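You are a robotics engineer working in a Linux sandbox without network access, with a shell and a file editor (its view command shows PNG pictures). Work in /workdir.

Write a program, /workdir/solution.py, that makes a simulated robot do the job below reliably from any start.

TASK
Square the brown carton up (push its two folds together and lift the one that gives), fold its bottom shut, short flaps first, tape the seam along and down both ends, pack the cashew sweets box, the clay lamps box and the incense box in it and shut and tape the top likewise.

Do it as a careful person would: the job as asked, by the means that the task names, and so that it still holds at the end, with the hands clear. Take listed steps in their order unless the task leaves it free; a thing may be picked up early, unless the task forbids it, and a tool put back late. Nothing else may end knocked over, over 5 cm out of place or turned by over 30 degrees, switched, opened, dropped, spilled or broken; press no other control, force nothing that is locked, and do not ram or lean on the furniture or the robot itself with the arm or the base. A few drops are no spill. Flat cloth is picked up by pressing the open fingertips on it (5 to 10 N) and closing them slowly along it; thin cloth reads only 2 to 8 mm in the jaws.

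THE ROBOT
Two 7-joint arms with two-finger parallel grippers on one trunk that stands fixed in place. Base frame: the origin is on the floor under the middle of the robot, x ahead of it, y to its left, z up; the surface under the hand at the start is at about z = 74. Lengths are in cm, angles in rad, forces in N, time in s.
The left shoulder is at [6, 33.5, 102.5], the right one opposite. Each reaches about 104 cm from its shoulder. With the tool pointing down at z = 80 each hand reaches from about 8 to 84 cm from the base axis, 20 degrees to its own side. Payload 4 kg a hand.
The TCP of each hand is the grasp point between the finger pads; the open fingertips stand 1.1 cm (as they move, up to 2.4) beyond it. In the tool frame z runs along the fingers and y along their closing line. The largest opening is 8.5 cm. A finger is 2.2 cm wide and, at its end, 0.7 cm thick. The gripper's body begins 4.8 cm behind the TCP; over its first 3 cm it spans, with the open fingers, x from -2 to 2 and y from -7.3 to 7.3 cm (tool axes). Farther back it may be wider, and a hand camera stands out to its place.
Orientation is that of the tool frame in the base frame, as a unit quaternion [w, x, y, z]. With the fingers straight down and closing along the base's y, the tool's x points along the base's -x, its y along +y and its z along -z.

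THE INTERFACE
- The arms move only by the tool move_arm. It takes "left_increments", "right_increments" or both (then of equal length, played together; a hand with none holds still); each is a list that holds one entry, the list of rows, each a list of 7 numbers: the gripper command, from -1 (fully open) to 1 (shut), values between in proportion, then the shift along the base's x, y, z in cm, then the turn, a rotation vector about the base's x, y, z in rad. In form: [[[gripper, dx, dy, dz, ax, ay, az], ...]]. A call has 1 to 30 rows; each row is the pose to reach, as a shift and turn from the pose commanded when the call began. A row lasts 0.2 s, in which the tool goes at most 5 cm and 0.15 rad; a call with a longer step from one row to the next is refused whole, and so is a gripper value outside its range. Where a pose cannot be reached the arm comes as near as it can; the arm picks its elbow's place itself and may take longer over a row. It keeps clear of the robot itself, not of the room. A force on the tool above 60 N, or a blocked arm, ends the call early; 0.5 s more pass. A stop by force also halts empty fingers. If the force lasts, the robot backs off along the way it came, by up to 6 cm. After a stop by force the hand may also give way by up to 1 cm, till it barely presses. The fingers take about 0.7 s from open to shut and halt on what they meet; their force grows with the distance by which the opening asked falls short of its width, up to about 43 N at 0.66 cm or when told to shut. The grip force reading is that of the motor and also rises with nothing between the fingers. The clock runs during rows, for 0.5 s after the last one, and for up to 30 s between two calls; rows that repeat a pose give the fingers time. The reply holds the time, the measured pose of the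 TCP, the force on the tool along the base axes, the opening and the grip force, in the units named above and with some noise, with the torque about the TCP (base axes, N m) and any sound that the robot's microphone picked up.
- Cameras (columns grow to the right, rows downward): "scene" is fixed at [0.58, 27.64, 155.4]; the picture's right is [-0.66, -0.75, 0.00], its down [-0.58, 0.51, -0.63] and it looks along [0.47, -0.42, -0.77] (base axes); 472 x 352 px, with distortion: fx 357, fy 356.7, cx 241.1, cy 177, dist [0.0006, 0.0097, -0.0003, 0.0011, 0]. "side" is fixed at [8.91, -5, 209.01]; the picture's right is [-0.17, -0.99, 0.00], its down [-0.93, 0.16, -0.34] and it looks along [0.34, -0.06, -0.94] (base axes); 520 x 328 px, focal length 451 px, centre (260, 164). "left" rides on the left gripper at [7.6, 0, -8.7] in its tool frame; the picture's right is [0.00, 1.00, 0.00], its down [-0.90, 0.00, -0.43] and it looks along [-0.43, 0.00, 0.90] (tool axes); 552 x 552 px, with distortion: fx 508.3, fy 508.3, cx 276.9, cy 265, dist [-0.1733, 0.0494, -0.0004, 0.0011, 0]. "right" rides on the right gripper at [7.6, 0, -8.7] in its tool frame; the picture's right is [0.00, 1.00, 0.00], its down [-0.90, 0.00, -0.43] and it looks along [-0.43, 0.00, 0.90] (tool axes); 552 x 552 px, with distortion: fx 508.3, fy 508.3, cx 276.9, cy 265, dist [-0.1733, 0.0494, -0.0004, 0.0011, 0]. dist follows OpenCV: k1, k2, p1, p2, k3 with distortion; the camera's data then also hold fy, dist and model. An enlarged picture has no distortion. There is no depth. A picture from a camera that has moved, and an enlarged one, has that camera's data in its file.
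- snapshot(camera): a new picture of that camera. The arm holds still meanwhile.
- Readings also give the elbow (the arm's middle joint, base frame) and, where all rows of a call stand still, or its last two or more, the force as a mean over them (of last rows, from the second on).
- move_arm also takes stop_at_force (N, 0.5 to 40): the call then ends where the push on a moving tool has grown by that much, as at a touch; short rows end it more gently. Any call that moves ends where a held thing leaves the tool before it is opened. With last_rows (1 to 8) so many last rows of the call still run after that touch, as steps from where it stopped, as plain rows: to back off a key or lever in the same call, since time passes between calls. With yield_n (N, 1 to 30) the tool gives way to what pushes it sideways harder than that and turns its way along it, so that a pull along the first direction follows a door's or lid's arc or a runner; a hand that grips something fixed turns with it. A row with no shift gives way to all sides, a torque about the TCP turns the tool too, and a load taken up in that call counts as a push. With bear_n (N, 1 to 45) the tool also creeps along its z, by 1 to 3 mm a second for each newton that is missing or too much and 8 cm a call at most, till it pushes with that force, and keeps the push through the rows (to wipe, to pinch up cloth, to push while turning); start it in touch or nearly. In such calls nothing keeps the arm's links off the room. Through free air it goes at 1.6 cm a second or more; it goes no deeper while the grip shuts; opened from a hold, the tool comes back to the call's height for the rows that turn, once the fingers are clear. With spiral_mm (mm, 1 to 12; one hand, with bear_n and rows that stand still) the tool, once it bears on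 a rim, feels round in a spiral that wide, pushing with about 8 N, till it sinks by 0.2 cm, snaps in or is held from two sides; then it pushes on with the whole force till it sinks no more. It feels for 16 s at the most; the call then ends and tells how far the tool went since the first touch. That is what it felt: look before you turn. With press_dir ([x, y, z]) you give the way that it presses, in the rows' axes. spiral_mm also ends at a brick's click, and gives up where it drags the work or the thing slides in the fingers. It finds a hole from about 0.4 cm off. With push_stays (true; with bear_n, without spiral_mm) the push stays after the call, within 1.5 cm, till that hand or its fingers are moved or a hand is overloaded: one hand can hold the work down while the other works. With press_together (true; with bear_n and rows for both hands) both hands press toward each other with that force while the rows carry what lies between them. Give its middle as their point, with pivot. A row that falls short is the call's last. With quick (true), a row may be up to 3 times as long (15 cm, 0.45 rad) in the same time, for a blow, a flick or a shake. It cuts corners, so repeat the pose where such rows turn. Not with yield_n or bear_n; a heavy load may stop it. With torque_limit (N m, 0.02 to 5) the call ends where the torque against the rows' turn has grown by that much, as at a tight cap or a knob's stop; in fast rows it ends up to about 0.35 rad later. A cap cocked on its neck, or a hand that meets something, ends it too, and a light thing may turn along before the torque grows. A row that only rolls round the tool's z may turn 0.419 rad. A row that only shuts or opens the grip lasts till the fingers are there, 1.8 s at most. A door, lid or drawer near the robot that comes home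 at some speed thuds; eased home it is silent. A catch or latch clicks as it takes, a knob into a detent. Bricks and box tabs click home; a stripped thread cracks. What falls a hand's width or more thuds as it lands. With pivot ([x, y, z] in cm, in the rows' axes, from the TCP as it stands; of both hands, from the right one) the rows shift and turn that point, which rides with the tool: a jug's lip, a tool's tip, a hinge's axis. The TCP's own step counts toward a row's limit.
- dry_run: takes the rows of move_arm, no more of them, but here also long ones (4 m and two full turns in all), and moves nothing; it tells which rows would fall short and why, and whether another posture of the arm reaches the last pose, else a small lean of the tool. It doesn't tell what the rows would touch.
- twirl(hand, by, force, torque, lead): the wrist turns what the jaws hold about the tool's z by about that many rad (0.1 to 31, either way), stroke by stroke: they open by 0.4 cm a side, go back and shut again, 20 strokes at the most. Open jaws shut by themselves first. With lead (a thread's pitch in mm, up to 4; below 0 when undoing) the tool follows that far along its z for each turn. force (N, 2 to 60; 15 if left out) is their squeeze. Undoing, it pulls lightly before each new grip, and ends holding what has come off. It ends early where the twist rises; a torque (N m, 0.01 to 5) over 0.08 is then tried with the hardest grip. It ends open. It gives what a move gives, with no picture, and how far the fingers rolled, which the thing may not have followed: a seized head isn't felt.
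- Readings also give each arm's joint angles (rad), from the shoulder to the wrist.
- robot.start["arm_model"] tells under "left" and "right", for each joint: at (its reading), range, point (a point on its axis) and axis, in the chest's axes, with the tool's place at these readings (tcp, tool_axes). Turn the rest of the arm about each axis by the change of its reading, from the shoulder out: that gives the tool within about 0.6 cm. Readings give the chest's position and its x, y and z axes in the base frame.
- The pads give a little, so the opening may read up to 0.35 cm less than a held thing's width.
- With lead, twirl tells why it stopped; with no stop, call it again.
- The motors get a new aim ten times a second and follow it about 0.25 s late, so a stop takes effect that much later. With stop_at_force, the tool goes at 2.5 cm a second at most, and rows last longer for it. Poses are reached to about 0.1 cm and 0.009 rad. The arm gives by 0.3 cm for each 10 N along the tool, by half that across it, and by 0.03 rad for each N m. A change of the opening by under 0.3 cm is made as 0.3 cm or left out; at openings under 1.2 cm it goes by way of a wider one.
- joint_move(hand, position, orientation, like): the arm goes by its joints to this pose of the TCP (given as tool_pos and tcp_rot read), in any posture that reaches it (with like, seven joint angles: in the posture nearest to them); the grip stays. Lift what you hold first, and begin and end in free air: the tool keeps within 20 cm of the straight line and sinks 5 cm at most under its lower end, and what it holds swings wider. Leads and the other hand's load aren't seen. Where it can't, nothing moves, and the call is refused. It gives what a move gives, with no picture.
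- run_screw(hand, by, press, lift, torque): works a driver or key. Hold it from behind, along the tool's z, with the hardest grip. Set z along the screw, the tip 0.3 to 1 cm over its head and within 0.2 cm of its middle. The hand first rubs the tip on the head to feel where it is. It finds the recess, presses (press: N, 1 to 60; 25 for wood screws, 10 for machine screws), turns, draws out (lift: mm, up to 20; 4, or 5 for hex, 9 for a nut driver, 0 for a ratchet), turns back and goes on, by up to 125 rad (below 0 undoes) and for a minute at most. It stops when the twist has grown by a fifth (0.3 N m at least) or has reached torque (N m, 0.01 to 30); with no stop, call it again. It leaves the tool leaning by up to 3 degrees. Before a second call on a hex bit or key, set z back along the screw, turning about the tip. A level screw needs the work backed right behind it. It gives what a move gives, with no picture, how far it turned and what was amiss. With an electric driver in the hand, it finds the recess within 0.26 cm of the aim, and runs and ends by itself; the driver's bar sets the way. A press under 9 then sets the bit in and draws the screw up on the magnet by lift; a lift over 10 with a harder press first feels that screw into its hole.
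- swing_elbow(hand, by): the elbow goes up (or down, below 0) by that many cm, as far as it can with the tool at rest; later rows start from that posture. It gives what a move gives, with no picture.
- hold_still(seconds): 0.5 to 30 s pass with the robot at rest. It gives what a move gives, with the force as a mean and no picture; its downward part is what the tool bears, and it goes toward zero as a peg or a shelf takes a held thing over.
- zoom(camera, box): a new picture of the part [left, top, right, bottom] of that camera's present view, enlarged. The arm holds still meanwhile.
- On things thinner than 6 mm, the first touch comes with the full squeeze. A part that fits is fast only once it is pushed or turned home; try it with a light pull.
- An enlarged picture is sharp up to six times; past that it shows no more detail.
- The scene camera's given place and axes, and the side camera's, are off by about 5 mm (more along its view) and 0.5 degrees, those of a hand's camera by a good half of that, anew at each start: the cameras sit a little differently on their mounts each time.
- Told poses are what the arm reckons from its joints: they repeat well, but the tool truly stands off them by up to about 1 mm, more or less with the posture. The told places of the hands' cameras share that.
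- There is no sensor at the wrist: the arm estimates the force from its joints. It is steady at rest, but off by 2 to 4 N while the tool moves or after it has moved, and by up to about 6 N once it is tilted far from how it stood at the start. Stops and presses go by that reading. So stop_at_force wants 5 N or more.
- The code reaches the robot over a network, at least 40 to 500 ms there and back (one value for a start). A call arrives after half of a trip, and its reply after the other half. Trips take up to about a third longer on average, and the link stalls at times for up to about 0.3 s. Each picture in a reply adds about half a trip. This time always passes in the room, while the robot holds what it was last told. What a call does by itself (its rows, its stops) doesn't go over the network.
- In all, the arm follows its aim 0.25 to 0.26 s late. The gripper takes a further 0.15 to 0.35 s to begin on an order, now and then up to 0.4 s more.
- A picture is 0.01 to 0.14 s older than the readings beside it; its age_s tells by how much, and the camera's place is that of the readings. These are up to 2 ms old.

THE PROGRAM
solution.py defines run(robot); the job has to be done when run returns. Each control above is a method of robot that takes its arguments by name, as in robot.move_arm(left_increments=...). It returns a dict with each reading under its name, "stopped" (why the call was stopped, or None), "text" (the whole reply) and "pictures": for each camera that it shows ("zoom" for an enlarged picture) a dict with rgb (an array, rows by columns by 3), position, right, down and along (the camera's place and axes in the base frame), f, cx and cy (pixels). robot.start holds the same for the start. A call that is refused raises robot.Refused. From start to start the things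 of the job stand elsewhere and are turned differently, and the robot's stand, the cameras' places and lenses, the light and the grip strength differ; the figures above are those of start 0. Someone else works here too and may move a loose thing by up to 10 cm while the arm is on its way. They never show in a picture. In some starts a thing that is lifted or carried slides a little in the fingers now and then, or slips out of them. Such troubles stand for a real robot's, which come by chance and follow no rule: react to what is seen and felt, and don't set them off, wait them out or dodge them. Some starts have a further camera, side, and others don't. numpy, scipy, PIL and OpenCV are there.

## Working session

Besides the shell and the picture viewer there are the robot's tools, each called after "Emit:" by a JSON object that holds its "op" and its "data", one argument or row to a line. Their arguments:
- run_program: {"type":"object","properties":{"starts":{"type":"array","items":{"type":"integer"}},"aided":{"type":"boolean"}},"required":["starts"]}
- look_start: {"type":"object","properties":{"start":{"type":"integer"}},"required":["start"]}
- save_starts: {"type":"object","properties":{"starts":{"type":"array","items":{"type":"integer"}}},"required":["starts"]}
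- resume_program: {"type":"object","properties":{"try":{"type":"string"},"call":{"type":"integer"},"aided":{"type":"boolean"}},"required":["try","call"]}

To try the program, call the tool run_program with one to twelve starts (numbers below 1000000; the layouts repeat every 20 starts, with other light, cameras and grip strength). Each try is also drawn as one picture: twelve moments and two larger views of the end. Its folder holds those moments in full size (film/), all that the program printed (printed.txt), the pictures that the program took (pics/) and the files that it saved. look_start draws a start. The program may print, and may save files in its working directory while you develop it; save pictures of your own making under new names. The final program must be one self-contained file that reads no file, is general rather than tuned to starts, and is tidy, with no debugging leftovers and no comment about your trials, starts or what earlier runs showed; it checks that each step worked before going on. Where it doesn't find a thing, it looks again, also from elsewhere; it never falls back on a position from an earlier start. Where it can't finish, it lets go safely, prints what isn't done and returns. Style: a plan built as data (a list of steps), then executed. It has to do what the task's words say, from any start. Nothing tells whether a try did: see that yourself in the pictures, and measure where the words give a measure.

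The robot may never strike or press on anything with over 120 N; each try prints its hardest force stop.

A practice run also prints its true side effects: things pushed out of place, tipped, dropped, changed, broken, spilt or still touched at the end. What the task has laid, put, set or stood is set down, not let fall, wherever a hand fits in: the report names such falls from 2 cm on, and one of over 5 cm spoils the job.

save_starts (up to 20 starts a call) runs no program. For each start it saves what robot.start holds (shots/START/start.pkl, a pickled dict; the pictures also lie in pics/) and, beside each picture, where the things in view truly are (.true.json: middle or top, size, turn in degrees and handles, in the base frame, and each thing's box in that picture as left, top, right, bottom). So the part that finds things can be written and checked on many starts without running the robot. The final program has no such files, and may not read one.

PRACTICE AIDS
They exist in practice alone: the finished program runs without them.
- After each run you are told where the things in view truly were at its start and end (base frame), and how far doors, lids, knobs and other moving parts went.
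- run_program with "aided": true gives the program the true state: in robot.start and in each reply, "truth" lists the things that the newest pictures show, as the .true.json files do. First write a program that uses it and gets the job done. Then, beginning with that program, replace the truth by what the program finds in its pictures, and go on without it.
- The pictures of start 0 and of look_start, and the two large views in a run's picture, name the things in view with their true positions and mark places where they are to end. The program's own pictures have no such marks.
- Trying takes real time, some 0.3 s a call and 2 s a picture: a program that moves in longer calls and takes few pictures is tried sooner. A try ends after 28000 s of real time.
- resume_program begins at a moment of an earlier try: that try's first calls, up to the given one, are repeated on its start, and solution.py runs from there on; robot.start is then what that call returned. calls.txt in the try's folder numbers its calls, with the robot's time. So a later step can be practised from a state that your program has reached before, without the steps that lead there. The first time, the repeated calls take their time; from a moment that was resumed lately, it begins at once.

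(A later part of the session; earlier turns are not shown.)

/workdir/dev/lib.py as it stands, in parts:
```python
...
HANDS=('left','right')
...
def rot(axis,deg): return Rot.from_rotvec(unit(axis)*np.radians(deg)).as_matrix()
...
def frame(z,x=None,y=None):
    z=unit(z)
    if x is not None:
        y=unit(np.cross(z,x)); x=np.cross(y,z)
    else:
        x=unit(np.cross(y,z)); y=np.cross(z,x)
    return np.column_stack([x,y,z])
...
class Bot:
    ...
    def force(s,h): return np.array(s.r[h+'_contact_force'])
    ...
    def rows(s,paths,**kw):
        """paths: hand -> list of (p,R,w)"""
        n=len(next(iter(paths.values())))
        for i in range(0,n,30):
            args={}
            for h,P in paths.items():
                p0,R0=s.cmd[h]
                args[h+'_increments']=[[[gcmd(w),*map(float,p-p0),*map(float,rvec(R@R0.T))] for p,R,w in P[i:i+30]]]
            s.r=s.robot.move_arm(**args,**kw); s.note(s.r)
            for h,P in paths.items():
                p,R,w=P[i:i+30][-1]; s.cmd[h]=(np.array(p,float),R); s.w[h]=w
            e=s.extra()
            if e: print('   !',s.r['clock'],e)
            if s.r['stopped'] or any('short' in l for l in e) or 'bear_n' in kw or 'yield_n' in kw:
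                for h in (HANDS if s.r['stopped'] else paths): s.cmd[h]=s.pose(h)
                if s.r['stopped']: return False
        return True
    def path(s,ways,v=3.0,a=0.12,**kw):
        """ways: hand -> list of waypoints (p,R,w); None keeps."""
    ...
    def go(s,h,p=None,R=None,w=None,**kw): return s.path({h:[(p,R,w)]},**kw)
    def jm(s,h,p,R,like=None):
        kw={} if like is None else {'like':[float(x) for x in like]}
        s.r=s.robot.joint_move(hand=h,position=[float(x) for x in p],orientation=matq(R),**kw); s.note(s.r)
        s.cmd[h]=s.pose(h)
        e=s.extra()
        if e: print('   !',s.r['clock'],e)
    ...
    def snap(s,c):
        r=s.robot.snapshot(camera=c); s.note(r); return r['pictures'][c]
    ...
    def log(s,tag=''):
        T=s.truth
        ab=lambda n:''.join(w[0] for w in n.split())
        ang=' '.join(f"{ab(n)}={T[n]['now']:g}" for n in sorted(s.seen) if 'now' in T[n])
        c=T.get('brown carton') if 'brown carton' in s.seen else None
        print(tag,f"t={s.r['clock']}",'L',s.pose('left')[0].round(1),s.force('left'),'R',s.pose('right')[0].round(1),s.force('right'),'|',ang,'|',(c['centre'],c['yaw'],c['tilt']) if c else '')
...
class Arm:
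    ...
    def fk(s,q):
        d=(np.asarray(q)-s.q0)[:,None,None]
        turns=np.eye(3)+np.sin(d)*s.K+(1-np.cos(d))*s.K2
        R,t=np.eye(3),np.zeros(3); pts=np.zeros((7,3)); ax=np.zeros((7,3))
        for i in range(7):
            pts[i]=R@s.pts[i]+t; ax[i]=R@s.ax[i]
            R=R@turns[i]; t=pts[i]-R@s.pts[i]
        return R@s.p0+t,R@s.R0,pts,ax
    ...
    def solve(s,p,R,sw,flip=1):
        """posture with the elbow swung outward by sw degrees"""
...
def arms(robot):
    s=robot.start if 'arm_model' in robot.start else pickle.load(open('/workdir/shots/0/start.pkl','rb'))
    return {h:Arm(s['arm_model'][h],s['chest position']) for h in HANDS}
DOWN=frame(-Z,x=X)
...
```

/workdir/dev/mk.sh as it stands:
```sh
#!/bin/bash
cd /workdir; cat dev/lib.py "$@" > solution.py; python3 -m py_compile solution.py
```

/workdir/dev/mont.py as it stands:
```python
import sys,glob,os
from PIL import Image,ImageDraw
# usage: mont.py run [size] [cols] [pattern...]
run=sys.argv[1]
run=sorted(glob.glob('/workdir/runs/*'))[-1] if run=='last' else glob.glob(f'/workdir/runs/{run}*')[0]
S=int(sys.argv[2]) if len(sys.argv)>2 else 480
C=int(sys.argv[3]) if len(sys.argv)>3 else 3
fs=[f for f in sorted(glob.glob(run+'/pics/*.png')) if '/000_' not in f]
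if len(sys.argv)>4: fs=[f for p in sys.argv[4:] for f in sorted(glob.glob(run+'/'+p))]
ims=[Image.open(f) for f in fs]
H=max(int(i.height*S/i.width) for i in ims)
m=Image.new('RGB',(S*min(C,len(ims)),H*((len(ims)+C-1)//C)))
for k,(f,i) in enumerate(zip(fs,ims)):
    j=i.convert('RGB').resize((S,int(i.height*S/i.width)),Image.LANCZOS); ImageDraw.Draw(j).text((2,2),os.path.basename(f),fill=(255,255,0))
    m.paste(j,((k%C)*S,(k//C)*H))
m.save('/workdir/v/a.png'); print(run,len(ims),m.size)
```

```bash
cd /workdir && cat > dev/k1.py <<'E'
exec(open('dev/lib.py').read())
class R_: start={}
A=arms(R_)
for cx,cy in ((40,-10),(46,-5),(50,-15)):
  for lean in (50,60):
    for h,sg in (('left',1),('right',-1)):
        for roll,z in ((-50,82.5),(40,87.5)):
            R=rot(Y,roll)@rot(X,-sg*lean)@DOWN
            q=A[h].solve(np.array([cx,cy+sg*12,z])-2.4*R[:,2],R,0)
            print(cx,cy,lean,roll,h,q,A[h].fk(q)[2][3] if q is not None else '')
E
python3 dev/k1.py
```

```text
40 -10 50 -50 left [ 0.33  1.11  0.    2.68 -2.54  1.67  2.96] [ 41.8   21.4  121.31]
40 -10 50 40 left [ 0.12  0.84 -0.    1.74 -0.99  1.32  0.2 ] [ 37.22  29.64 130.48]
40 -10 50 -50 right [-0.67  1.   -0.    2.55 -1.67  1.14  3.03] [ 33.56 -55.42 125.03]
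40 -10 50 40 right [-0.29  0.87 -0.    1.66 -0.67  1.52  0.32] [ 36.64 -42.54 129.69]
40 -10 60 -50 left [ 0.12  1.15 -0.    2.56 -2.19  1.56  2.99] [ 44.17  28.78 119.68]
40 -10 60 40 left [ 0.06  0.88 -0.    1.86 -1.15  1.32  0.4 ] [ 38.48  31.62 129.18]
40 -10 60 -50 right [-0.68  1.05  0.    2.38 -1.41  1.18  2.81] [ 34.02 -56.39 123.41]
40 -10 60 40 right [-0.37  0.92 -0.    1.73 -0.76  1.52  0.44] [ 37.   -45.58 128.  ]
46 -5 50 -50 left [ 0.04  0.99 -0.    2.53 -2.28  1.38  2.88] [ 41.2   32.07 125.51]
46 -5 50 40 left [ 0.02  0.92  0.    1.52 -0.89  1.45  0.12] [ 39.52  32.93 127.91]
46 -5 50 -50 right [-0.36  0.97 -0.    2.47 -1.89  1.22  2.87] [ 38.15 -45.83 126.4 ]
46 -5 50 40 right [-0.17  0.94  0.    1.48 -0.76  1.56  0.19] [ 39.35 -39.16 127.38]
46 -5 60 -50 left [-0.09  1.05  0.    2.39 -1.98  1.35  2.8 ] [ 42.4   36.67 123.27]
46 -5 60 40 left [-0.05  0.95 -0.    1.64 -1.03  1.44  0.29] [ 40.15  35.12 126.96]
46 -5 60 -50 right [-0.42  1.03  0.    2.3  -1.63  1.25  2.71] [ 38.67 -48.35 124.11]
46 -5 60 40 right [-0.24  0.97 -0.    1.57 -0.87  1.55  0.31] [ 39.63 -41.75 126.21]
50 -15 50 -50 left [ 0.38  0.94  0.    2.34 -2.55  1.25  2.65] [ 37.67  20.98 127.44]
50 -15 50 40 left [ 0.19  1.01  0.    1.3  -0.99  1.44 -0.05] [ 41.02  26.9  125.  ]
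50 -15 50 -50 right [-0.6   0.93  0.    2.21 -1.54  1.15  2.57] [ 33.46 -52.46 127.72]
50 -15 50 40 right [-0.32  1.05  0.    1.19 -0.66  1.76  0.16] [ 40.49 -44.91 123.43]
50 -15 60 -50 left [ 0.24  1.02 -0.    2.24 -2.26  1.32  2.61] [ 40.99  24.99 124.43]
50 -15 60 40 left [ 0.14  1.01  0.    1.46 -1.16  1.39  0.13] [ 41.39  28.6  124.81]
50 -15 60 -50 right [-0.62  1.02  0.    2.03 -1.34  1.26  2.42] [ 34.88 -54.21 124.53]
50 -15 60 40 right [-0.39  1.08 -0.    1.27 -0.76  1.75  0.24] [ 40.12 -47.49 122.38]
```

```bash
cd /workdir && cat > dev/e5.py <<'E'
def run(robot):
    b=Bot(robot); A=arms(robot); b.w={'left':0,'right':0}
    M=np.array([46.5,-4.55,82.7])
    SG={'left':1,'right':-1}
    def pose(h,M,turn,gap):
        R=rot(Y,turn-38)@rot(X,-SG[h]*55)@DOWN
        return (M+SG[h]*(12.2+0.4+gap)*Y-2.4*R[:,2],R,0)
    print(b.pose('left'),b.r['left_joint angles'],b.r['right_joint angles'])
    b.go('right',b.cmd['right'][0]-5*Y)
    for h in HANDS:
        p,R,_=pose(h,M+10*Z,0,5); b.jm(h,p,R,like=A[h].solve(p,R,0))
    b.path({h:[pose(h,M,0,1.5)] for h in HANDS}); b.log('near')
    for g in (0.3,0,-0.3,-0.6):
        b.path({h:[pose(h,M,0,g)] for h in HANDS},v=0.3); b.log(f'g{g}')
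    up=np.array([46.5,-4.55,91.5])
    b.path({h:[pose(h,up,0,g)] for h in HANDS},v=1.5); b.log('up')
    b.path({h:[pose(h,up,t,g) for t in range(5,91,5)] for h in HANDS}); b.log('turned')
    b.snap('scene')
    for z in (88.2,87.8,87.5,87.2):
        up[2]=z; b.path({h:[pose(h,up,90,g)] for h in HANDS},v=0.6); b.log(f'z{z}')
        if b.force('left')[2]+b.force('right')[2]>8: break
    b.path({h:[pose(h,up,90,3)] for h in HANDS},v=0.5); b.log('off')
    b.snap('scene'); b.snap('side'); b.log('end')
    print(b.r['left_joint angles'],b.r['right_joint angles'],b.r['left_elbow'],b.r['right_elbow'])
E
dev/mk.sh dev/e5.py
```

```text
(no output)
```

Emit:
{"op": "resume_program", "data": {
  "try": "012_start13",
  "call": 36,
  "aided": true
}}

```text
start 13: the program ran to its end; ended at 98 s after 17 calls; force stops 1, the hardest at 67 N; side effects: none; picture: runs/015_start13/film.png
truly, at the start (base frame, cm): brown carton middle [46.5, -6.5, 74.2], turned -90.0 degrees; cashew sweets box middle [35.6, 21.0, 75.7], turned 167.0 degrees; brown carton inside top [42.0, -6.5, 82.8], turned -90.0 degrees; clay lamps box middle [47.0, 25.9, 75.9], turned 86.0 degrees; incense box middle [65.8, 23.6, 75.2], turned -157.0 degrees; brown carton back wall middle [46.5, -23.5, 75.2], turned to 178.0 degrees (shut 90.0, open 0.0); brown carton left wall middle [46.5, -3.0, 74.9], turned to 2.0 degrees (shut 90.0, open 0.0); brown carton back bottom flap middle [37.1, -23.5, 75.2], turned to 0.0 degrees (shut 90.0, open 0.0); brown carton front bottom flap middle [37.1, -6.5, 74.2], turned to 0.0 degrees (shut 90.0, open 0.0); brown carton left bottom flap middle [37.5, -3.0, 74.9], turned to 0.0 degrees (shut 90.0, open 0.0); brown carton back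 top flap middle [55.9, -23.5, 75.2], turned to 0.0 degrees (shut 90.0, open 0.0); brown carton front top flap middle [55.9, -6.5, 74.2], turned to 0.0 degrees (shut 90.0, open 0.0); brown carton left top flap middle [55.5, -3.0, 74.9], turned to 0.0 degrees (shut 90.0, open 0.0)
truly, at the end (base frame, cm): brown carton middle [38.0, -4.5, 87.6], turned -90.0 degrees; cashew sweets box middle [35.6, 21.0, 75.7], turned 167.0 degrees; brown carton inside top [46.7, -4.4, 92.1], turned -90.0 degrees; clay lamps box middle [46.9, 26.9, 75.9], turned 86.0 degrees; incense box middle [65.8, 23.6, 75.2], turned -157.0 degrees; brown carton right wall middle [46.7, -16.7, 87.6], turned to 89.3 degrees (shut 90.0, open 0.0); brown carton left wall middle [46.7, 7.7, 87.6], turned to 89.3 degrees (shut 90.0, open 0.0); brown carton left bottom flap middle [46.7, 7.7, 96.6], turned to -0.0 degrees (shut 90.0, open 0.0); brown carton right bottom flap middle [46.7, -16.7, 96.6], turned to -0.0 degrees (shut 90.0, open 0.0); brown carton right top flap middle [46.7, -16.7, 78.7], turned to -0.0 degrees (shut 90.0, open 0.0); brown carton left top flap middle [46.7, 7.7, 78.7], turned to -0.0 degrees (shut 90.0, open 0.0); brown carton back wall middle [55.4, -4.6, 87.6], turned to 90.7 degrees (shut 90.0, open 0.0); brown carton back bottom flap middle [55.4, -4.6, 97.0], turned to 0.0 degrees (shut 90.0, open 0.0); brown carton back top flap middle [55.4, -4.6, 78.3], turned to -0.0 degrees (shut 90.0, open 0.0); brown carton front bottom flap middle [38.0, -4.5, 97.0], turned to 0.0 degrees (shut 90.0, open 0.0); brown carton front top flap middle [38.0, -4.5, 78.3], turned to 0.2 degrees (shut 90.0, open 0.0)
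truly, parts that move: brown carton back wall turns from 90 (shut) to 0 (open) degrees: 178 at the start, 45 to 178 on the way, 90.7 at the end; brown carton left wall turns from 90 (shut) to 0 (open) degrees: 2 at the start, 2 to 135 on the way, 89.3 at the end; brown carton back bottom flap turns from 90 (shut) to 0 (open) degrees: 0 at the start, 0 to 0 on the way, 0 at the end; brown carton front bottom flap turns from 90 (shut) to 0 (open) degrees: 0 at the start, 0 to 0 on the way, 0 at the end; brown carton left bottom flap turns from 90 (shut) to 0 (open) degrees: 0 at the start, 0 to 0 on the way, -0 at the end; brown carton back top flap turns from 90 (shut) to 0 (open) degrees: 0 at the start, 0 to 0.2 on the way, -0 at the end; brown carton front top flap turns from 90 (shut) to 0 (open) degrees: 0 at the start, 0 to 0.2 on the way, 0.2 at the end; brown carton left top flap turns from 90 (shut) to 0 (open) degrees: 0 at the start, 0 to 0 on the way, -0 at the end
1.655, 0.302, 1.159, 2.522]
near t=76.3 L [45.6 11.5 83.8] [ 4.  -2.5 -0.2] R [ 45.6 -20.6  83.8] [-0.2  0.7  1.8] | bbf=0 btf=0 bw=91.8 fbf=0 lbf=-0 ltf=-0 lw=88.2 rbf=-0 rtf=-0 rw=88.2 | ([46.5, -4.8, 74.2], -91.0, 0)
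g0.3 t=78.2 L [45.6 10.3 83.8] [4.2 0.5 0.2] R [ 45.7 -19.4  83.7] [-1.3  0.8  0.7] | bbf=0 btf=0 bw=91.5 fbf=0 lbf=-0 ltf=-0 lw=88.5 rbf=-0 rtf=-0 rw=88.5 | ([46.5, -4.5, 74.2], -91.0, 0)
g0 t=79.4 L [45.6 10.1 83.8] [5.3 0.9 0.5] R [ 45.7 -19.1  83.8] [-1.4 -0.3  0.4] | bbf=0 btf=0 bw=91.2 fbf=0 lbf=-0 ltf=-0 lw=88.8 rbf=-0 rtf=-0 rw=88.8 | ([46.5, -4.4, 74.2], -91.0, 0)
g-0.3 t=80.5 L [45.7 10.  83.8] [4.9 5.4 0.8] R [ 45.7 -19.   83.8] [-2.  -4.2  2. ] | bbf=0 btf=0 bw=91.2 fbf=0 lbf=-0 ltf=-0 lw=88.8 rbf=-0 rtf=-0 rw=88.8 | ([46.6, -4.4, 74.2], -91.0, 0)
g-0.6 t=81.7 L [45.7  9.9 83.8] [3.6 8.5 1.3] R [ 45.7 -19.   83.8] [-2.3 -7.2  3.7] | bbf=0 btf=0 bw=91.3 fbf=0 lbf=-0 ltf=-0 lw=88.7 rbf=-0 rtf=-0 rw=88.7 | ([46.6, -4.4, 74.2], -90.0, 0)
up t=84.0 L [45.8 10.  92.5] [ 2.8  8.5 -0.9] R [ 45.7 -19.   92.5] [ 1.  -6.9 -2.9] | bbf=0 btf=0 bw=90.8 fbf=0 lbf=-0 ltf=-0 lw=89.2 rbf=-0 rtf=-0 rw=89.2 | ([46.6, -4.4, 82.9], -91.0, 0)
turned t=88.6 L [47.7 10.  92.3] [0.6 7.1 1.1] R [ 47.6 -19.   92.2] [ 2.7 -7.7 -0.4] | bbf=0 btf=0 bw=90.7 fbf=0 lbf=-0 ltf=-0 lw=89.3 rbf=-0 rtf=-0 rw=89.3 | ([38.0, -4.4, 91.4], -90.0, 90)
z88.2 t=91.5 L [47.7 10.  89. ] [-0.6  7.   2.6] R [ 47.7 -19.   89. ] [ 1.9 -7.8  2.2] | bbf=0 btf=0 bw=90.7 fbf=0 ftf=0 lbf=-0 ltf=-0 lw=89.3 rbf=-0 rtf=-0 rw=89.3 | ([38.0, -4.4, 88.1], -90.0, 90)
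z87.8 t=92.6 L [47.7  9.9 88.7] [0.2 7.  3. ] R [ 47.7 -19.   88.6] [ 2.1 -7.3  2.5] | bbf=0 btf=0.1 bw=90.7 fbf=0 ftf=0 lbf=-0 ltf=-0 lw=89.3 rbf=-0 rtf=-0 rw=89.3 | ([38.0, -4.5, 87.7], -90.0, 90)
z87.5 t=93.8 L [47.7  9.9 88.6] [1.  6.4 8.1] R [ 47.7 -19.   88.4] [ 1.8 -8.9  4.1] | bbf=0 btf=0.2 bw=90.8 fbf=0 ftf=-0 lbf=-0 ltf=-0 lw=89.2 rbf=-0 rtf=-0 rw=89.2 | ([38.0, -4.5, 87.6], -90.0, 90)
off t=96.4 L [47.6 13.1 88.4] [ 1.5 -1.   1.5] R [ 47.6 -22.1  88.2] [2.8 2.4 1.3] | bbf=0 btf=-0 bw=90.7 fbf=0 ftf=0.2 lbf=-0 ltf=-0 lw=89.3 rbf=-0 rtf=-0 rw=89.3 | ([38.0, -4.5, 87.6], -90.0, 90)
end t=96.4 L [47.6 13.1 88.4] [ 1.5 -1.   1.5] R [ 47.6 -22.1  88.2] [2.8 2.4 1.3] | bbf=0 btf=-0 bw=90.7 fbf=0 ftf=0.2 lbf=-0 ltf=-0 lw=89.3 rbf=-0 rtf=-0 rw=89.3 | ([38.0, -4.5, 87.6], -90.0, 90)
[-0.073, 1.037, 0.049, 1.435, -0.911, 1.649, 0.052] [-0.199, 1.061, 0.106, 1.368, -0.812, 1.772, 0.112] [42.1, 36.19, 123.9] [41.9, -40.81, 123.0]
```

```bash
cd /workdir && tail -4 runs/015_start13/calls.txt && cat > dev/e6.py <<'E'
def run(robot):
    b=Bot(robot); A=arms(robot); b.w={'left':0,'right':0}
    M=np.array([46.7,-4.5,87.6])
    SG={'left':1,'right':-1}
    def short(tag):
        T=b.truth
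        print(tag,b.force('left'),b.force('right'),[T[n+' bottom flap']['now'] for n in ('left','right','front','back')],[T[n+' top flap']['now'] for n in ('left','right','front','back')],T['brown carton']['centre'],T['brown carton']['yaw'])
    def pose(h,th,r=6.5,off=0):
        o=SG[h]*Y; t=np.radians(th)
        e=np.cos(t)*Z-np.sin(t)*o; n=np.cos(t)*o+np.sin(t)*Z
        R=rot(X,-SG[h]*15)@frame(-Z,x=o)
        tip=M+12.2*o+4.7*Z+r*e+(0.18+1.1*abs(R[:,0]@n)+off)*n
        return (tip-2.4*R[:,2],R,0)
    b.path({h:[(b.cmd[h][0]+8*Z+3*SG[h]*Y,),pose(h,0,off=4),pose(h,0,off=0.5)] for h in HANDS}); short('at')
    last=0
    for th in (20,40,60,90,60,30,90,110,120,130,135,120,100,80,60):
        b.path({h:[pose(h,t) for t in np.linspace(last,th,int(abs(th-last)/5)+1)[1:]] for h in HANDS}); last=th; short(f'th{th}')
        if th==135: b.snap('scene')
    b.path({h:[(b.cmd[h][0]+10*Z+5*SG[h]*Y,)] for h in HANDS}); short('off')
    b.snap('scene'); b.snap('left'); short('end')
E
dev/mk.sh dev/e6.py
```

```text
50 93.8 s move_arm
51 96.4 s move_arm
52 96.8 s snapshot
53 97.5 s snapshot
```

Emit:
{"op": "resume_program", "data": {
  "try": "015_start13",
  "call": 51,
  "aided": true
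}}

```text
start 13: the program ran to its end; ended at 134 s after 20 calls; force stops 0; side effects: none; picture: runs/016_start13/film.png
truly, at the start (base frame, cm): brown carton middle [46.5, -6.5, 74.2], turned -90.0 degrees; cashew sweets box middle [35.6, 21.0, 75.7], turned 167.0 degrees; brown carton inside top [42.0, -6.5, 82.8], turned -90.0 degrees; clay lamps box middle [47.0, 25.9, 75.9], turned 86.0 degrees; incense box middle [65.8, 23.6, 75.2], turned -157.0 degrees; brown carton back wall middle [46.5, -23.5, 75.2], turned to 178.0 degrees (shut 90.0, open 0.0); brown carton left wall middle [46.5, -3.0, 74.9], turned to 2.0 degrees (shut 90.0, open 0.0); brown carton back bottom flap middle [37.1, -23.5, 75.2], turned to 0.0 degrees (shut 90.0, open 0.0); brown carton front bottom flap middle [37.1, -6.5, 74.2], turned to 0.0 degrees (shut 90.0, open 0.0); brown carton left bottom flap middle [37.5, -3.0, 74.9], turned to 0.0 degrees (shut 90.0, open 0.0); brown carton back top flap middle [55.9, -23.5, 75.2], turned to 0.0 degrees (shut 90.0, open 0.0); brown carton front top flap middle [55.9, -6.5, 74.2], turned to 0.0 degrees (shut 90.0, open 0.0); brown carton left top flap middle [55.5, -3.0, 74.9], turned to 0.0 degrees (shut 90.0, open 0.0)
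truly, at the end (base frame, cm): brown carton middle [38.1, -4.8, 87.6], turned -89.0 degrees; cashew sweets box middle [35.6, 21.0, 75.7], turned 167.0 degrees; brown carton inside top [46.7, -4.6, 92.1], turned -89.0 degrees; clay lamps box middle [46.9, 26.9, 75.9], turned 86.0 degrees; incense box middle [65.8, 23.6, 75.2], turned -157.0 degrees; brown carton right bottom flap middle [47.0, -13.0, 93.6], turned to 72.7 degrees (shut 90.0, open 0.0); brown carton left bottom flap middle [46.5, 3.0, 93.3], turned to 76.5 degrees (shut 90.0, open 0.0); brown carton back bottom flap middle [55.4, -5.1, 97.0], turned to 0.0 degrees (shut 90.0, open 0.0); brown carton front bottom flap middle [38.1, -4.8, 97.0], turned to 0.0 degrees (shut 90.0, open 0.0); brown carton left wall middle [46.6, 7.2, 87.6], turned to 87.8 degrees (shut 90.0, open 0.0); brown carton right wall middle [47.0, -17.1, 87.6], turned to 87.8 degrees (shut 90.0, open 0.0); brown carton back wall middle [55.4, -5.1, 87.6], turned to 92.2 degrees (shut 90.0, open 0.0); brown carton left top flap middle [46.6, 7.2, 78.7], turned to -0.0 degrees (shut 90.0, open 0.0); brown carton right top flap middle [46.9, -17.1, 78.7], turned to -0.0 degrees (shut 90.0, open 0.0); brown carton back top flap middle [55.4, -5.1, 78.3], turned to 0.2 degrees (shut 90.0, open 0.0); brown carton front top flap middle [38.1, -4.8, 78.3], turned to 0.8 degrees (shut 90.0, open 0.0)
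truly, parts that move: brown carton back wall turns from 90 (shut) to 0 (open) degrees: 178 at the start, 90.7 to 178 on the way, 92.2 at the end; brown carton left wall turns from 90 (shut) to 0 (open) degrees: 2 at the start, 2 to 89.3 on the way, 87.8 at the end; brown carton back bottom flap turns from 90 (shut) to 0 (open) degrees: 0 at the start, 0 to 0 on the way, 0 at the end; brown carton front bottom flap turns from 90 (shut) to 0 (open) degrees: 0 at the start, 0 to 0 on the way, 0 at the end; brown carton left bottom flap turns from 90 (shut) to 0 (open) degrees: 0 at the start, 0 to 137 on the way, 76.5 at the end; brown carton back top flap turns from 90 (shut) to 0 (open) degrees: 0 at the start, 0 to 0.3 on the way, 0.2 at the end; brown carton front top flap turns from 90 (shut) to 0 (open) degrees: 0 at the start, 0 to 1.1 on the way, 0.8 at the end; brown carton left top flap turns from 90 (shut) to 0 (open) degrees: 0 at the start, 0 to 0 on the way, -0 at the end
at [2.  0.  0.9] [ 0.1 -1.8 -1.2] [-0.0, -0.0, 0.0, 0.0] [-0.0, -0.0, 0.2, -0.0] [38.0, -4.5, 87.6] -90.0
th20 [0.1 5.  0.7] [ 0.9 -6.5 -1.3] [17.6, 20.1, 0.0, 0.0] [-0.0, -0.0, 0.2, -0.0] [38.0, -4.6, 87.8] -90.0
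th40 [0.9 4.9 3.1] [ 0.9 -4.6 -0.1] [34.8, 42.2, 0.0, 0.0] [-0.0, -0.0, 0.2, 0.1] [38.0, -5.1, 87.6] -90.0
th60 [1.1 4.  2.1] [-0.1 -2.   0.3] [56.0, 61.1, 0.0, 0.0] [-0.0, -0.0, 0.3, 0.2] [38.0, -5.1, 87.6] -90.0
th90 [1.4 4.2 5. ] [ 0.5 -2.   5. ] [87.1, 87.7, 0.0, 0.0] [-0.0, -0.0, 0.3, 0.2] [38.0, -5.1, 87.6] -90.0
th60 [0.7 1.3 2.4] [ 2.   1.5 -0.8] [57.4, 61.6, 0.0, 0.0] [-0.0, -0.0, 0.8, 0.0] [38.0, -5.1, 87.6] -90.0
th30 [1.7 0.2 0.7] [ 3.9  1.7 -1.3] [44.1, 44.4, 0.0, 0.0] [-0.0, -0.0, 0.8, 0.1] [38.0, -5.1, 87.6] -90.0
th90 [-0.1  2.4  5.3] [ 2.2 -2.4  3. ] [88.3, 88.2, 0.0, 0.0] [-0.0, -0.0, 0.7, 0.3] [38.1, -4.9, 87.6] -89.0
th110 [1.1 2.3 6. ] [ 2.3 -0.4  2.9] [109.8, 106.1, 0.0, 0.0] [-0.0, -0.0, 0.9, 0.2] [38.1, -4.9, 87.6] -89.0
th120 [1.6 0.1 6.3] [1.  0.8 3.5] [120.7, 115.4, 0.0, 0.0] [-0.0, -0.0, 1.0, 0.1] [38.0, -4.9, 87.6] -89.0
th130 [ 1.5 -1.8  5.8] [2.1 1.  2.3] [130.6, 124.9, 0.0, 0.0] [-0.0, -0.0, 0.9, 0.1] [38.1, -4.9, 87.6] -89.0
th135 [ 1.7 -1.5  5.1] [2.2 2.  1.8] [136.9, 130.0, 0.0, 0.0] [-0.0, -0.0, 1.0, -0.0] [38.0, -4.9, 87.6] -89.0
th120 [-0.2 -0.7  2.6] [ 0.3 -0.1 -1. ] [122.9, 116.9, 0.0, 0.0] [-0.0, -0.0, 1.0, 0.1] [38.0, -4.8, 87.6] -89.0
th100 [-0.5  0.   2.5] [ 0.6 -0.1 -1.6] [100.5, 98.6, 0.0, 0.0] [-0.0, -0.0, 0.9, 0.2] [38.0, -4.8, 87.6] -89.0
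th80 [ 1.1 -0.1  0.8] [ 0.4  0.3 -1.5] [80.1, 80.1, 0.0, 0.0] [-0.0, -0.0, 0.8, 0.2] [38.1, -4.8, 87.6] -89.0
th60 [ 0.4  0.2 -0.2] [ 1.3  1.1 -2.9] [76.5, 72.7, 0.0, 0.0] [-0.0, -0.0, 0.8, 0.2] [38.1, -4.8, 87.6] -89.0
off [2.3 0.4 0.8] [ 0.1 -0.2 -3.5] [76.5, 72.7, 0.0, 0.0] [-0.0, -0.0, 0.8, 0.2] [38.1, -4.8, 87.6] -89.0
end [2.3 0.4 0.8] [ 0.1 -0.2 -3.5] [76.5, 72.7, 0.0, 0.0] [-0.0, -0.0, 0.8, 0.2] [38.1, -4.8, 87.6] -89.0
```

```bash
cd /workdir && tail -4 runs/016_start13/calls.txt && cat > dev/e7.py <<'E'
def run(robot):
    b=Bot(robot); A=arms(robot); b.w={'left':0,'right':0}
    M=np.array([46.8,-4.95,87.6])
    SG={'left':1,'right':-1}
    def short(tag):
        T=b.truth; g=lambda n:T.get(n,{}).get('now')
        print(tag,b.force('left'),b.force('right'),[g(n+' bottom flap') for n in ('left','right','front','back')],[g(n+' top flap') for n in ('front','back')],g('left wall'),T.get('brown carton',{}).get('centre'),T.get('brown carton',{}).get('yaw'))
    def clamp(h,M,turn,gap):
        Q=rot(Z,turn); R=Q@rot(X,-SG[h]*10)@DOWN
        return (M+Q@(SG[h]*(12.3+0.65+gap)*Y)+1*Z-2.4*R[:,2],R,0)
    b.path({h:[clamp(h,M+8*Z,1,2),clamp(h,M,1,2)] for h in HANDS}); short('at')
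    b.path({h:[clamp(h,M,1,-0.6)] for h in HANDS},v=0.5); short('clamp')
    N=np.array([50,-10,87.6])
    b.path({h:[clamp(h,M+Z,1,-0.6)]+[clamp(h,M+(N-M)*t+Z,1-91*t,-0.6) for t in np.linspace(0,1,19)[1:]] for h in HANDS}); short('turned')
    b.path({h:[clamp(h,N,-90,-0.6),clamp(h,N,-90,2)] for h in HANDS},v=0.5); short('down')
    b.path({h:[clamp(h,N+17*Z,-90,2)]+[clamp(h,N+17*Z,t,2) for t in range(-80,1,10)] for h in HANDS}); short('back')
    M=N
    def pose(h,th,r=6.5,off=0):
        o=SG[h]*Y; t=np.radians(th)
        e=np.cos(t)*Z-np.sin(t)*o; n=np.cos(t)*o+np.sin(t)*Z
        R=rot(X,-SG[h]*40)@DOWN
        tip=M+8.68*o+5.05*Z+r*e+(0.18+0.6*abs(R[:,1]@n)+off)*n
        return (tip-2.4*R[:,2],R,0)
    b.path({h:[pose(h,0,off=4),pose(h,0,off=0.5)] for h in HANDS}); short('at')
    last=0
    for th in (20,40,60,80,90,95,60,30):
        b.path({h:[pose(h,t) for t in np.linspace(last,th,int(abs(th-last)/5)+1)[1:]] for h in HANDS}); last=th; short(f'th{th}')
        if th==95: b.snap('scene')
    b.path({h:[(b.cmd[h][0]+10*Z+8*SG[h]*Y,)] for h in HANDS}); short('off')
    b.snap('scene'); b.snap('side'); short('end')
E
dev/mk.sh dev/e7.py
```

```text
68 129.9 s move_arm
69 131.8 s move_arm
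70 132.3 s snapshot
71 133.1 s snapshot
```

Emit:
{"op": "resume_program", "data": {
  "try": "016_start13",
  "call": 69,
  "aided": true
}}

```text
start 13: the program ran to its end; ended at 171 s after 18 calls; force stops 1, the hardest at 70 N; side effects: none; picture: runs/017_start13/film.png
truly, at the start (base frame, cm): brown carton middle [46.5, -6.5, 74.2], turned -90.0 degrees; cashew sweets box middle [35.6, 21.0, 75.7], turned 167.0 degrees; brown carton inside top [42.0, -6.5, 82.8], turned -90.0 degrees; clay lamps box middle [47.0, 25.9, 75.9], turned 86.0 degrees; incense box middle [65.8, 23.6, 75.2], turned -157.0 degrees; brown carton back wall middle [46.5, -23.5, 75.2], turned to 178.0 degrees (shut 90.0, open 0.0); brown carton left wall middle [46.5, -3.0, 74.9], turned to 2.0 degrees (shut 90.0, open 0.0); brown carton back bottom flap middle [37.1, -23.5, 75.2], turned to 0.0 degrees (shut 90.0, open 0.0); brown carton front bottom flap middle [37.1, -6.5, 74.2], turned to 0.0 degrees (shut 90.0, open 0.0); brown carton left bottom flap middle [37.5, -3.0, 74.9], turned to 0.0 degrees (shut 90.0, open 0.0); brown carton back top flap middle [55.9, -23.5, 75.2], turned to 0.0 degrees (shut 90.0, open 0.0); brown carton front top flap middle [55.9, -6.5, 74.2], turned to 0.0 degrees (shut 90.0, open 0.0); brown carton left top flap middle [55.5, -3.0, 74.9], turned to 0.0 degrees (shut 90.0, open 0.0)
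truly, at the end (base frame, cm): brown carton middle [43.4, -0.3, 87.6], turned -121.0 degrees; cashew sweets box middle [35.6, 21.0, 75.7], turned 167.0 degrees; brown carton inside top [50.8, -4.7, 92.1], turned -121.0 degrees; clay lamps box middle [46.9, 26.9, 75.9], turned 86.0 degrees; incense box middle [65.8, 23.6, 75.2], turned -157.0 degrees; brown carton front bottom flap middle [43.3, -0.3, 97.0], turned to -0.4 degrees (shut 90.0, open 0.0); brown carton left bottom flap middle [54.8, 2.0, 93.3], turned to 76.3 degrees (shut 90.0, open 0.0); brown carton back bottom flap middle [58.1, -9.5, 97.0], turned to -0.1 degrees (shut 90.0, open 0.0); brown carton right bottom flap middle [46.7, -11.8, 93.6], turned to 72.7 degrees (shut 90.0, open 0.0); brown carton left wall middle [57.0, 5.6, 87.6], turned to 88.9 degrees (shut 90.0, open 0.0); brown carton right wall middle [44.5, -15.3, 87.6], turned to 88.9 degrees (shut 90.0, open 0.0); brown carton back wall middle [58.1, -9.5, 87.6], turned to 91.1 degrees (shut 90.0, open 0.0); brown carton left top flap middle [57.0, 5.6, 78.7], turned to -0.0 degrees (shut 90.0, open 0.0); brown carton front top flap middle [43.4, -0.3, 78.3], turned to 0.4 degrees (shut 90.0, open 0.0); brown carton right top flap middle [44.5, -15.3, 78.7], turned to 0.0 degrees (shut 90.0, open 0.0); brown carton back top flap middle [58.0, -9.4, 78.3], turned to 1.2 degrees (shut 90.0, open 0.0)
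truly, parts that move: brown carton back wall turns from 90 (shut) to 0 (open) degrees: 178 at the start, 88.5 to 178 on the way, 91.1 at the end; brown carton left wall turns from 90 (shut) to 0 (open) degrees: 2 at the start, 2 to 91.4 on the way, 88.9 at the end; brown carton back bottom flap turns from 90 (shut) to 0 (open) degrees: 0 at the start, -0.2 to 8.8 on the way, -0.1 at the end; brown carton front bottom flap turns from 90 (shut) to 0 (open) degrees: 0 at the start, -0.4 to 0 on the way, -0.4 at the end; brown carton left bottom flap turns from 90 (shut) to 0 (open) degrees: 0 at the start, 0 to 137 on the way, 76.3 at the end; brown carton back top flap turns from 90 (shut) to 0 (open) degrees: 0 at the start, 0 to 2.3 on the way, 1.2 at the end; brown carton front top flap turns from 90 (shut) to 0 (open) degrees: 0 at the start, -0.1 to 1.1 on the way, 0.4 at the end; brown carton left top flap turns from 90 (shut) to 0 (open) degrees: 0 at the start, 0 to 0 on the way, -0 at the end
at [ 1.  -0.2  1.4] [ 1.3 -0.2 -1.1] [76.5, 72.7, 0.0, 0.0] [0.8, 0.2] 87.8 [38.1, -4.8, 87.6] -89.0
clamp [ 1.4 18.9  3.9] [  1.2 -19.5   2.7] [76.5, 72.7, 0.0, 0.0] [-0.1, 1.2] 88.4 [38.3, -4.9, 87.6] -89.0
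   ! 142.9 ['left hand out of reach, approached as far as the arm can: row 16 (row 16: joint 4 at its end (1 is at the shoulder); short by 0.7 cm and 0.035 rad)']
turned [18.1  6.5  0.7] [-16.7  -6.6  -1.7] [76.4, 72.6, 0.0, 0.0] [-0.1, 0.9] 89.5 [46.7, -0.3, 88.8] -163.0
   ! 144.4 ['left hand out of reach, approached as far as the arm can: row 2 (row 2: joint 4 at its end (1 is at the shoulder); short by 0.6 cm and 0.035 rad)']
down [21.8  6.7  0.6] [-20.2  -6.7  -1.7] [76.4, 72.6, 0.0, 0.0] [-0.1, 0.9] 89.8 [46.9, -0.1, 88.5] -164.0
   ! 145.7 ['left hand out of reach, approached as far as the arm can: row 1 (row 1: joint 4 at its end (1 is at the shoulder); short by 2.7 cm and 0.052 rad)']
back [23.   7.1 -1.3] [-22.3  -6.3  -0.7] [76.4, 72.6, 0.0, 0.0] [-0.1, 0.9] 89.8 [46.7, 0.1, 90.0] -165.0
   ! 148.6 ['stopped in row 7 (left hand): the arm was blocked (hand on something outside); the commanded pose is now the measured one']
at [-0.6  0.1  1.6] [-0.7  0.4 -2.4] [76.3, 72.5, -0.3, -0.1] [-0.1, 0.9] 87.6 [43.7, -1.0, 93.0] -127.0
th20 [ 2.4 -0.1  1.1] [ 1.1 -1.5 -0.2] [76.1, 71.9, -0.3, -0.2] [0.1, 1.1] 87.9 [42.8, -1.8, 87.6] -122.0
th40 [1.2 0.6 1.4] [-2.9 -5.9 16.2] [76.1, 71.9, -0.3, 3.4] [0.4, 0.2] 91.4 [42.8, -1.0, 87.6] -122.0
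th60 [ 1.9  1.3 -0.2] [ -7.4 -13.2  45.2] [76.3, 72.0, -0.3, 8.8] [0.6, 2.3] 90.3 [43.8, 0.0, 87.6] -122.0
   ! 157.7 ['stopped in row 3 (right hand): the force on the tool passed its limit at 70 N (the readings are from after the stop); the commanded pose is now the measured one']
th80 [ 2.4  0.1 -0.3] [ 0.   1.2 -1.2] [76.4, 72.2, -0.3, 0.2] [0.4, 1.2] 90.1 [43.9, 0.5, 87.6] -122.0
th90 [ 1.9  0.2 -0.3] [1.9 1.4 0.1] [76.3, 83.4, -0.3, -0.0] [0.4, 1.2] 89.0 [43.4, -0.3, 87.6] -121.0
th95 [ 1.3 -0.1  0.3] [1.7 1.6 1. ] [76.3, 88.5, -0.4, -0.1] [0.4, 1.2] 88.9 [43.4, -0.3, 87.6] -121.0
th60 [ 1.8 -0.1  0.2] [ 0.9  1.8 -2.5] [76.3, 72.7, -0.4, -0.1] [0.4, 1.2] 88.9 [43.4, -0.3, 87.6] -121.0
th30 [1.2 0.  0.2] [ 0.9  2.2 -1.8] [76.3, 72.7, -0.4, -0.1] [0.4, 1.2] 88.9 [43.4, -0.3, 87.6] -121.0
off [ 2.2 -0.2  0.8] [ 0.7  1.2 -0.7] [76.3, 72.7, -0.4, -0.1] [0.4, 1.2] 88.9 [43.4, -0.3, 87.6] -121.0
end [ 2.2 -0.2  0.8] [ 0.7  1.2 -0.7] [76.3, 72.7, -0.4, -0.1] [0.4, 1.2] 88.9 [43.4, -0.3, 87.6] -121.0
```

```bash
cd /workdir && python3 dev/mont.py last 520 3
```

```text
/workdir/runs/017_start13 3 (1560, 387)
```

View /workdir/v/a.png

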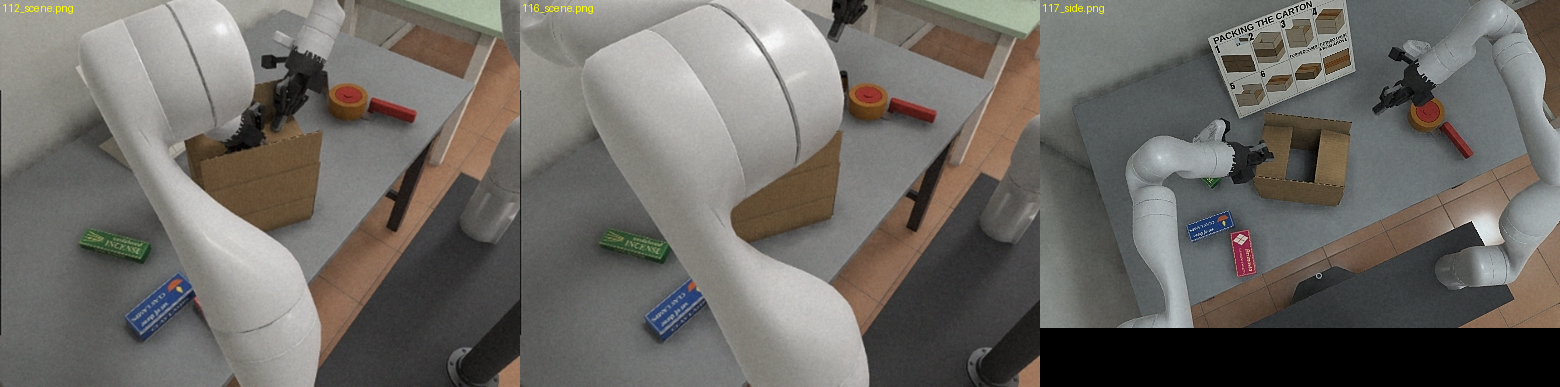

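```bash
cd /workdir && python3 - <<'E'
s=open('dev/lib.py').read()
s=s.replace("""            if e: print('   !',s.r['clock'],e)
            if s.r['stopped'] or any""","""            if e: print('   !',s.r['clock'],e)
            if any('out of reach' in l or 'blocked' in l or 'passed its limit' in l for l in e): raise RuntimeError('fell short')
            if s.r['stopped'] or any""")
open('dev/lib.py','w').write(s)
s=open('dev/e7.py').read()
s=s.replace('12.3+0.65+gap','12.3+1.15+gap').replace('1-91*t','1+89*t').replace('-90,','90,').replace('range(-80,1,10)','range(80,-1,-10)')
open('dev/e7.py','w').write(s)
E
dev/mk.sh dev/e7.py
```

```text
(no output)
```

Emit:
{"op": "resume_program", "data": {
  "try": "016_start13",
  "call": 69,
  "aided": true
}}

```text
start 13: the program crashed; ended at 150 s after 5 calls; force stops 0; side effects: none; picture: runs/018_start13/film.png
truly, at the start (base frame, cm): brown carton middle [46.5, -6.5, 74.2], turned -90.0 degrees; cashew sweets box middle [35.6, 21.0, 75.7], turned 167.0 degrees; brown carton inside top [42.0, -6.5, 82.8], turned -90.0 degrees; clay lamps box middle [47.0, 25.9, 75.9], turned 86.0 degrees; incense box middle [65.8, 23.6, 75.2], turned -157.0 degrees; brown carton back wall middle [46.5, -23.5, 75.2], turned to 178.0 degrees (shut 90.0, open 0.0); brown carton left wall middle [46.5, -3.0, 74.9], turned to 2.0 degrees (shut 90.0, open 0.0); brown carton back bottom flap middle [37.1, -23.5, 75.2], turned to 0.0 degrees (shut 90.0, open 0.0); brown carton front bottom flap middle [37.1, -6.5, 74.2], turned to 0.0 degrees (shut 90.0, open 0.0); brown carton left bottom flap middle [37.5, -3.0, 74.9], turned to 0.0 degrees (shut 90.0, open 0.0); brown carton back top flap middle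 [55.9, -23.5, 75.2], turned to 0.0 degrees (shut 90.0, open 0.0); brown carton front top flap middle [55.9, -6.5, 74.2], turned to 0.0 degrees (shut 90.0, open 0.0); brown carton left top flap middle [55.5, -3.0, 74.9], turned to 0.0 degrees (shut 90.0, open 0.0)
truly, at the end (base frame, cm): brown carton middle [49.8, -18.8, 87.6], turned 0.0 degrees; cashew sweets box middle [35.6, 21.0, 75.7], turned 167.0 degrees; brown carton inside top [49.7, -10.1, 92.1], turned 0.0 degrees; clay lamps box middle [46.9, 26.9, 75.9], turned 86.0 degrees; incense box middle [65.8, 23.6, 75.2], turned -157.0 degrees; brown carton right bottom flap middle [58.0, -10.0, 93.6], turned to 72.6 degrees (shut 90.0, open 0.0); brown carton left bottom flap middle [42.0, -10.2, 93.3], turned to 76.4 degrees (shut 90.0, open 0.0); brown carton right wall middle [62.2, -10.1, 87.6], turned to 88.3 degrees (shut 90.0, open 0.0); brown carton left wall middle [37.8, -10.1, 87.6], turned to 88.3 degrees (shut 90.0, open 0.0); brown carton back bottom flap middle [50.2, -1.4, 97.0], turned to 0.0 degrees (shut 90.0, open 0.0); brown carton front bottom flap middle [49.8, -18.8, 97.0], turned to 0.0 degrees (shut 90.0, open 0.0); brown carton right top flap middle [62.2, -10.1, 78.7], turned to -0.0 degrees (shut 90.0, open 0.0); brown carton back wall middle [50.2, -1.4, 87.6], turned to 91.7 degrees (shut 90.0, open 0.0); brown carton left top flap middle [37.8, -10.1, 78.7], turned to -0.0 degrees (shut 90.0, open 0.0); carton leaflet middle [85.9, -15.0, 87.3], turned -90.0 degrees; brown carton back top flap middle [50.2, -1.5, 78.3], turned to 1.3 degrees (shut 90.0, open 0.0)
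truly, parts that move: brown carton back wall turns from 90 (shut) to 0 (open) degrees: 178 at the start, 90.9 to 178 on the way, 91.7 at the end; brown carton left wall turns from 90 (shut) to 0 (open) degrees: 2 at the start, 2 to 89.1 on the way, 88.3 at the end; brown carton back bottom flap turns from 90 (shut) to 0 (open) degrees: 0 at the start, 0 to 0 on the way, 0 at the end; brown carton front bottom flap turns from 90 (shut) to 0 (open) degrees: 0 at the start, 0 to 0 on the way, 0 at the end; brown carton left bottom flap turns from 90 (shut) to 0 (open) degrees: 0 at the start, 0 to 76.5 on the way, 76.4 at the end; brown carton back top flap turns from 90 (shut) to 0 (open) degrees: 0 at the start, 0 to 1.3 on the way, 1.3 at the end; brown carton front top flap turns from 90 (shut) to 0 (open) degrees: 0 at the start, 0 to 0.8 on the way, 0.6 at the end; brown carton left top flap turns from 90 (shut) to 0 (open) degrees: 0 at the start, 0 to 0 on the way, -0 at the end
at [ 1.  -0.4  0.7] [ 1.3 -0.4 -0.6] [76.5, 72.7, 0.0, 0.0] [0.8, 0.2] 87.8 [38.1, -4.8, 87.6] -89.0
clamp [ 2.  10.2  3. ] [  1.4 -12.8   0.5] [76.5, 72.7, 0.0, 0.0] [0.6, 0.6] 88.5 [38.2, -5.0, 87.6] -89.0
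turned [-5.7  0.5 -0.5] [ 9.5 -0.8 -1. ] [76.4, 72.6, 0.0, 0.0] [0.6, 0.6] 89.1 [49.8, -18.9, 88.8] 0.0
down [1.8 0.4 2.6] [ 0.4 -0.6 -1.5] [76.4, 72.6, 0.0, 0.0] [0.6, 0.6] 88.3 [49.8, -18.8, 87.6] 0.0
   ! 149.6 ['right hand out of reach, approached as far as the arm can: row 3 (row 3: joint 4, 6 at its end (1 is at the shoulder); short by 1.8 cm and 0.017 rad)']
Traceback (most recent call last):
  File "solution.py", line 173, in run
    b.path({h:[clamp(h,N+17*Z,90,2)]+[clamp(h,N+17*Z,t,2) for t in range(80,-1,-10)] for h in HANDS}); short('back')
    ~~~~~~^^^^^^^^^^^^^^^^^^^^^^^^^^^^^^^^^^^^^^^^^^^^^^^^^^^^^^^^^^^^^^^^^^^^^^^^^^^^^^^^^^^^^^^^^^^
  File "solution.py", line 74, in path
    return s.rows(out,**kw)
           ~~~~~~^^^^^^^^^^
  File "solution.py", line 54, in rows
    if any('out of reach' in l or 'blocked' in l or 'passed its limit' in l for l in e): raise RuntimeError('fell short')
                                                                                         ^^^^^^^^^^^^^^^^^^^^^^^^^^^^^^^^
RuntimeError: fell short
```

```bash
cd /workdir && tail -3 runs/018_start13/calls.txt && python3 - <<'E'
s=open('dev/e7.py').read()
i=s.index("    b.path({h:[clamp(h,M+8*Z"); j=s.index("    M=N\n")
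s=s[:i]+"    N=np.array([50,-10.1,87.6])\n    b.path({h:[(b.cmd[h][0]+20*SG[h]*Y+5*Z,)] for h in HANDS})\n"+s[j:]
open('dev/e8.py','w').write(s)
E
dev/mk.sh dev/e8.py
```

```text
72 143.6 s move_arm
73 146.2 s move_arm
74 149.6 s move_arm
```

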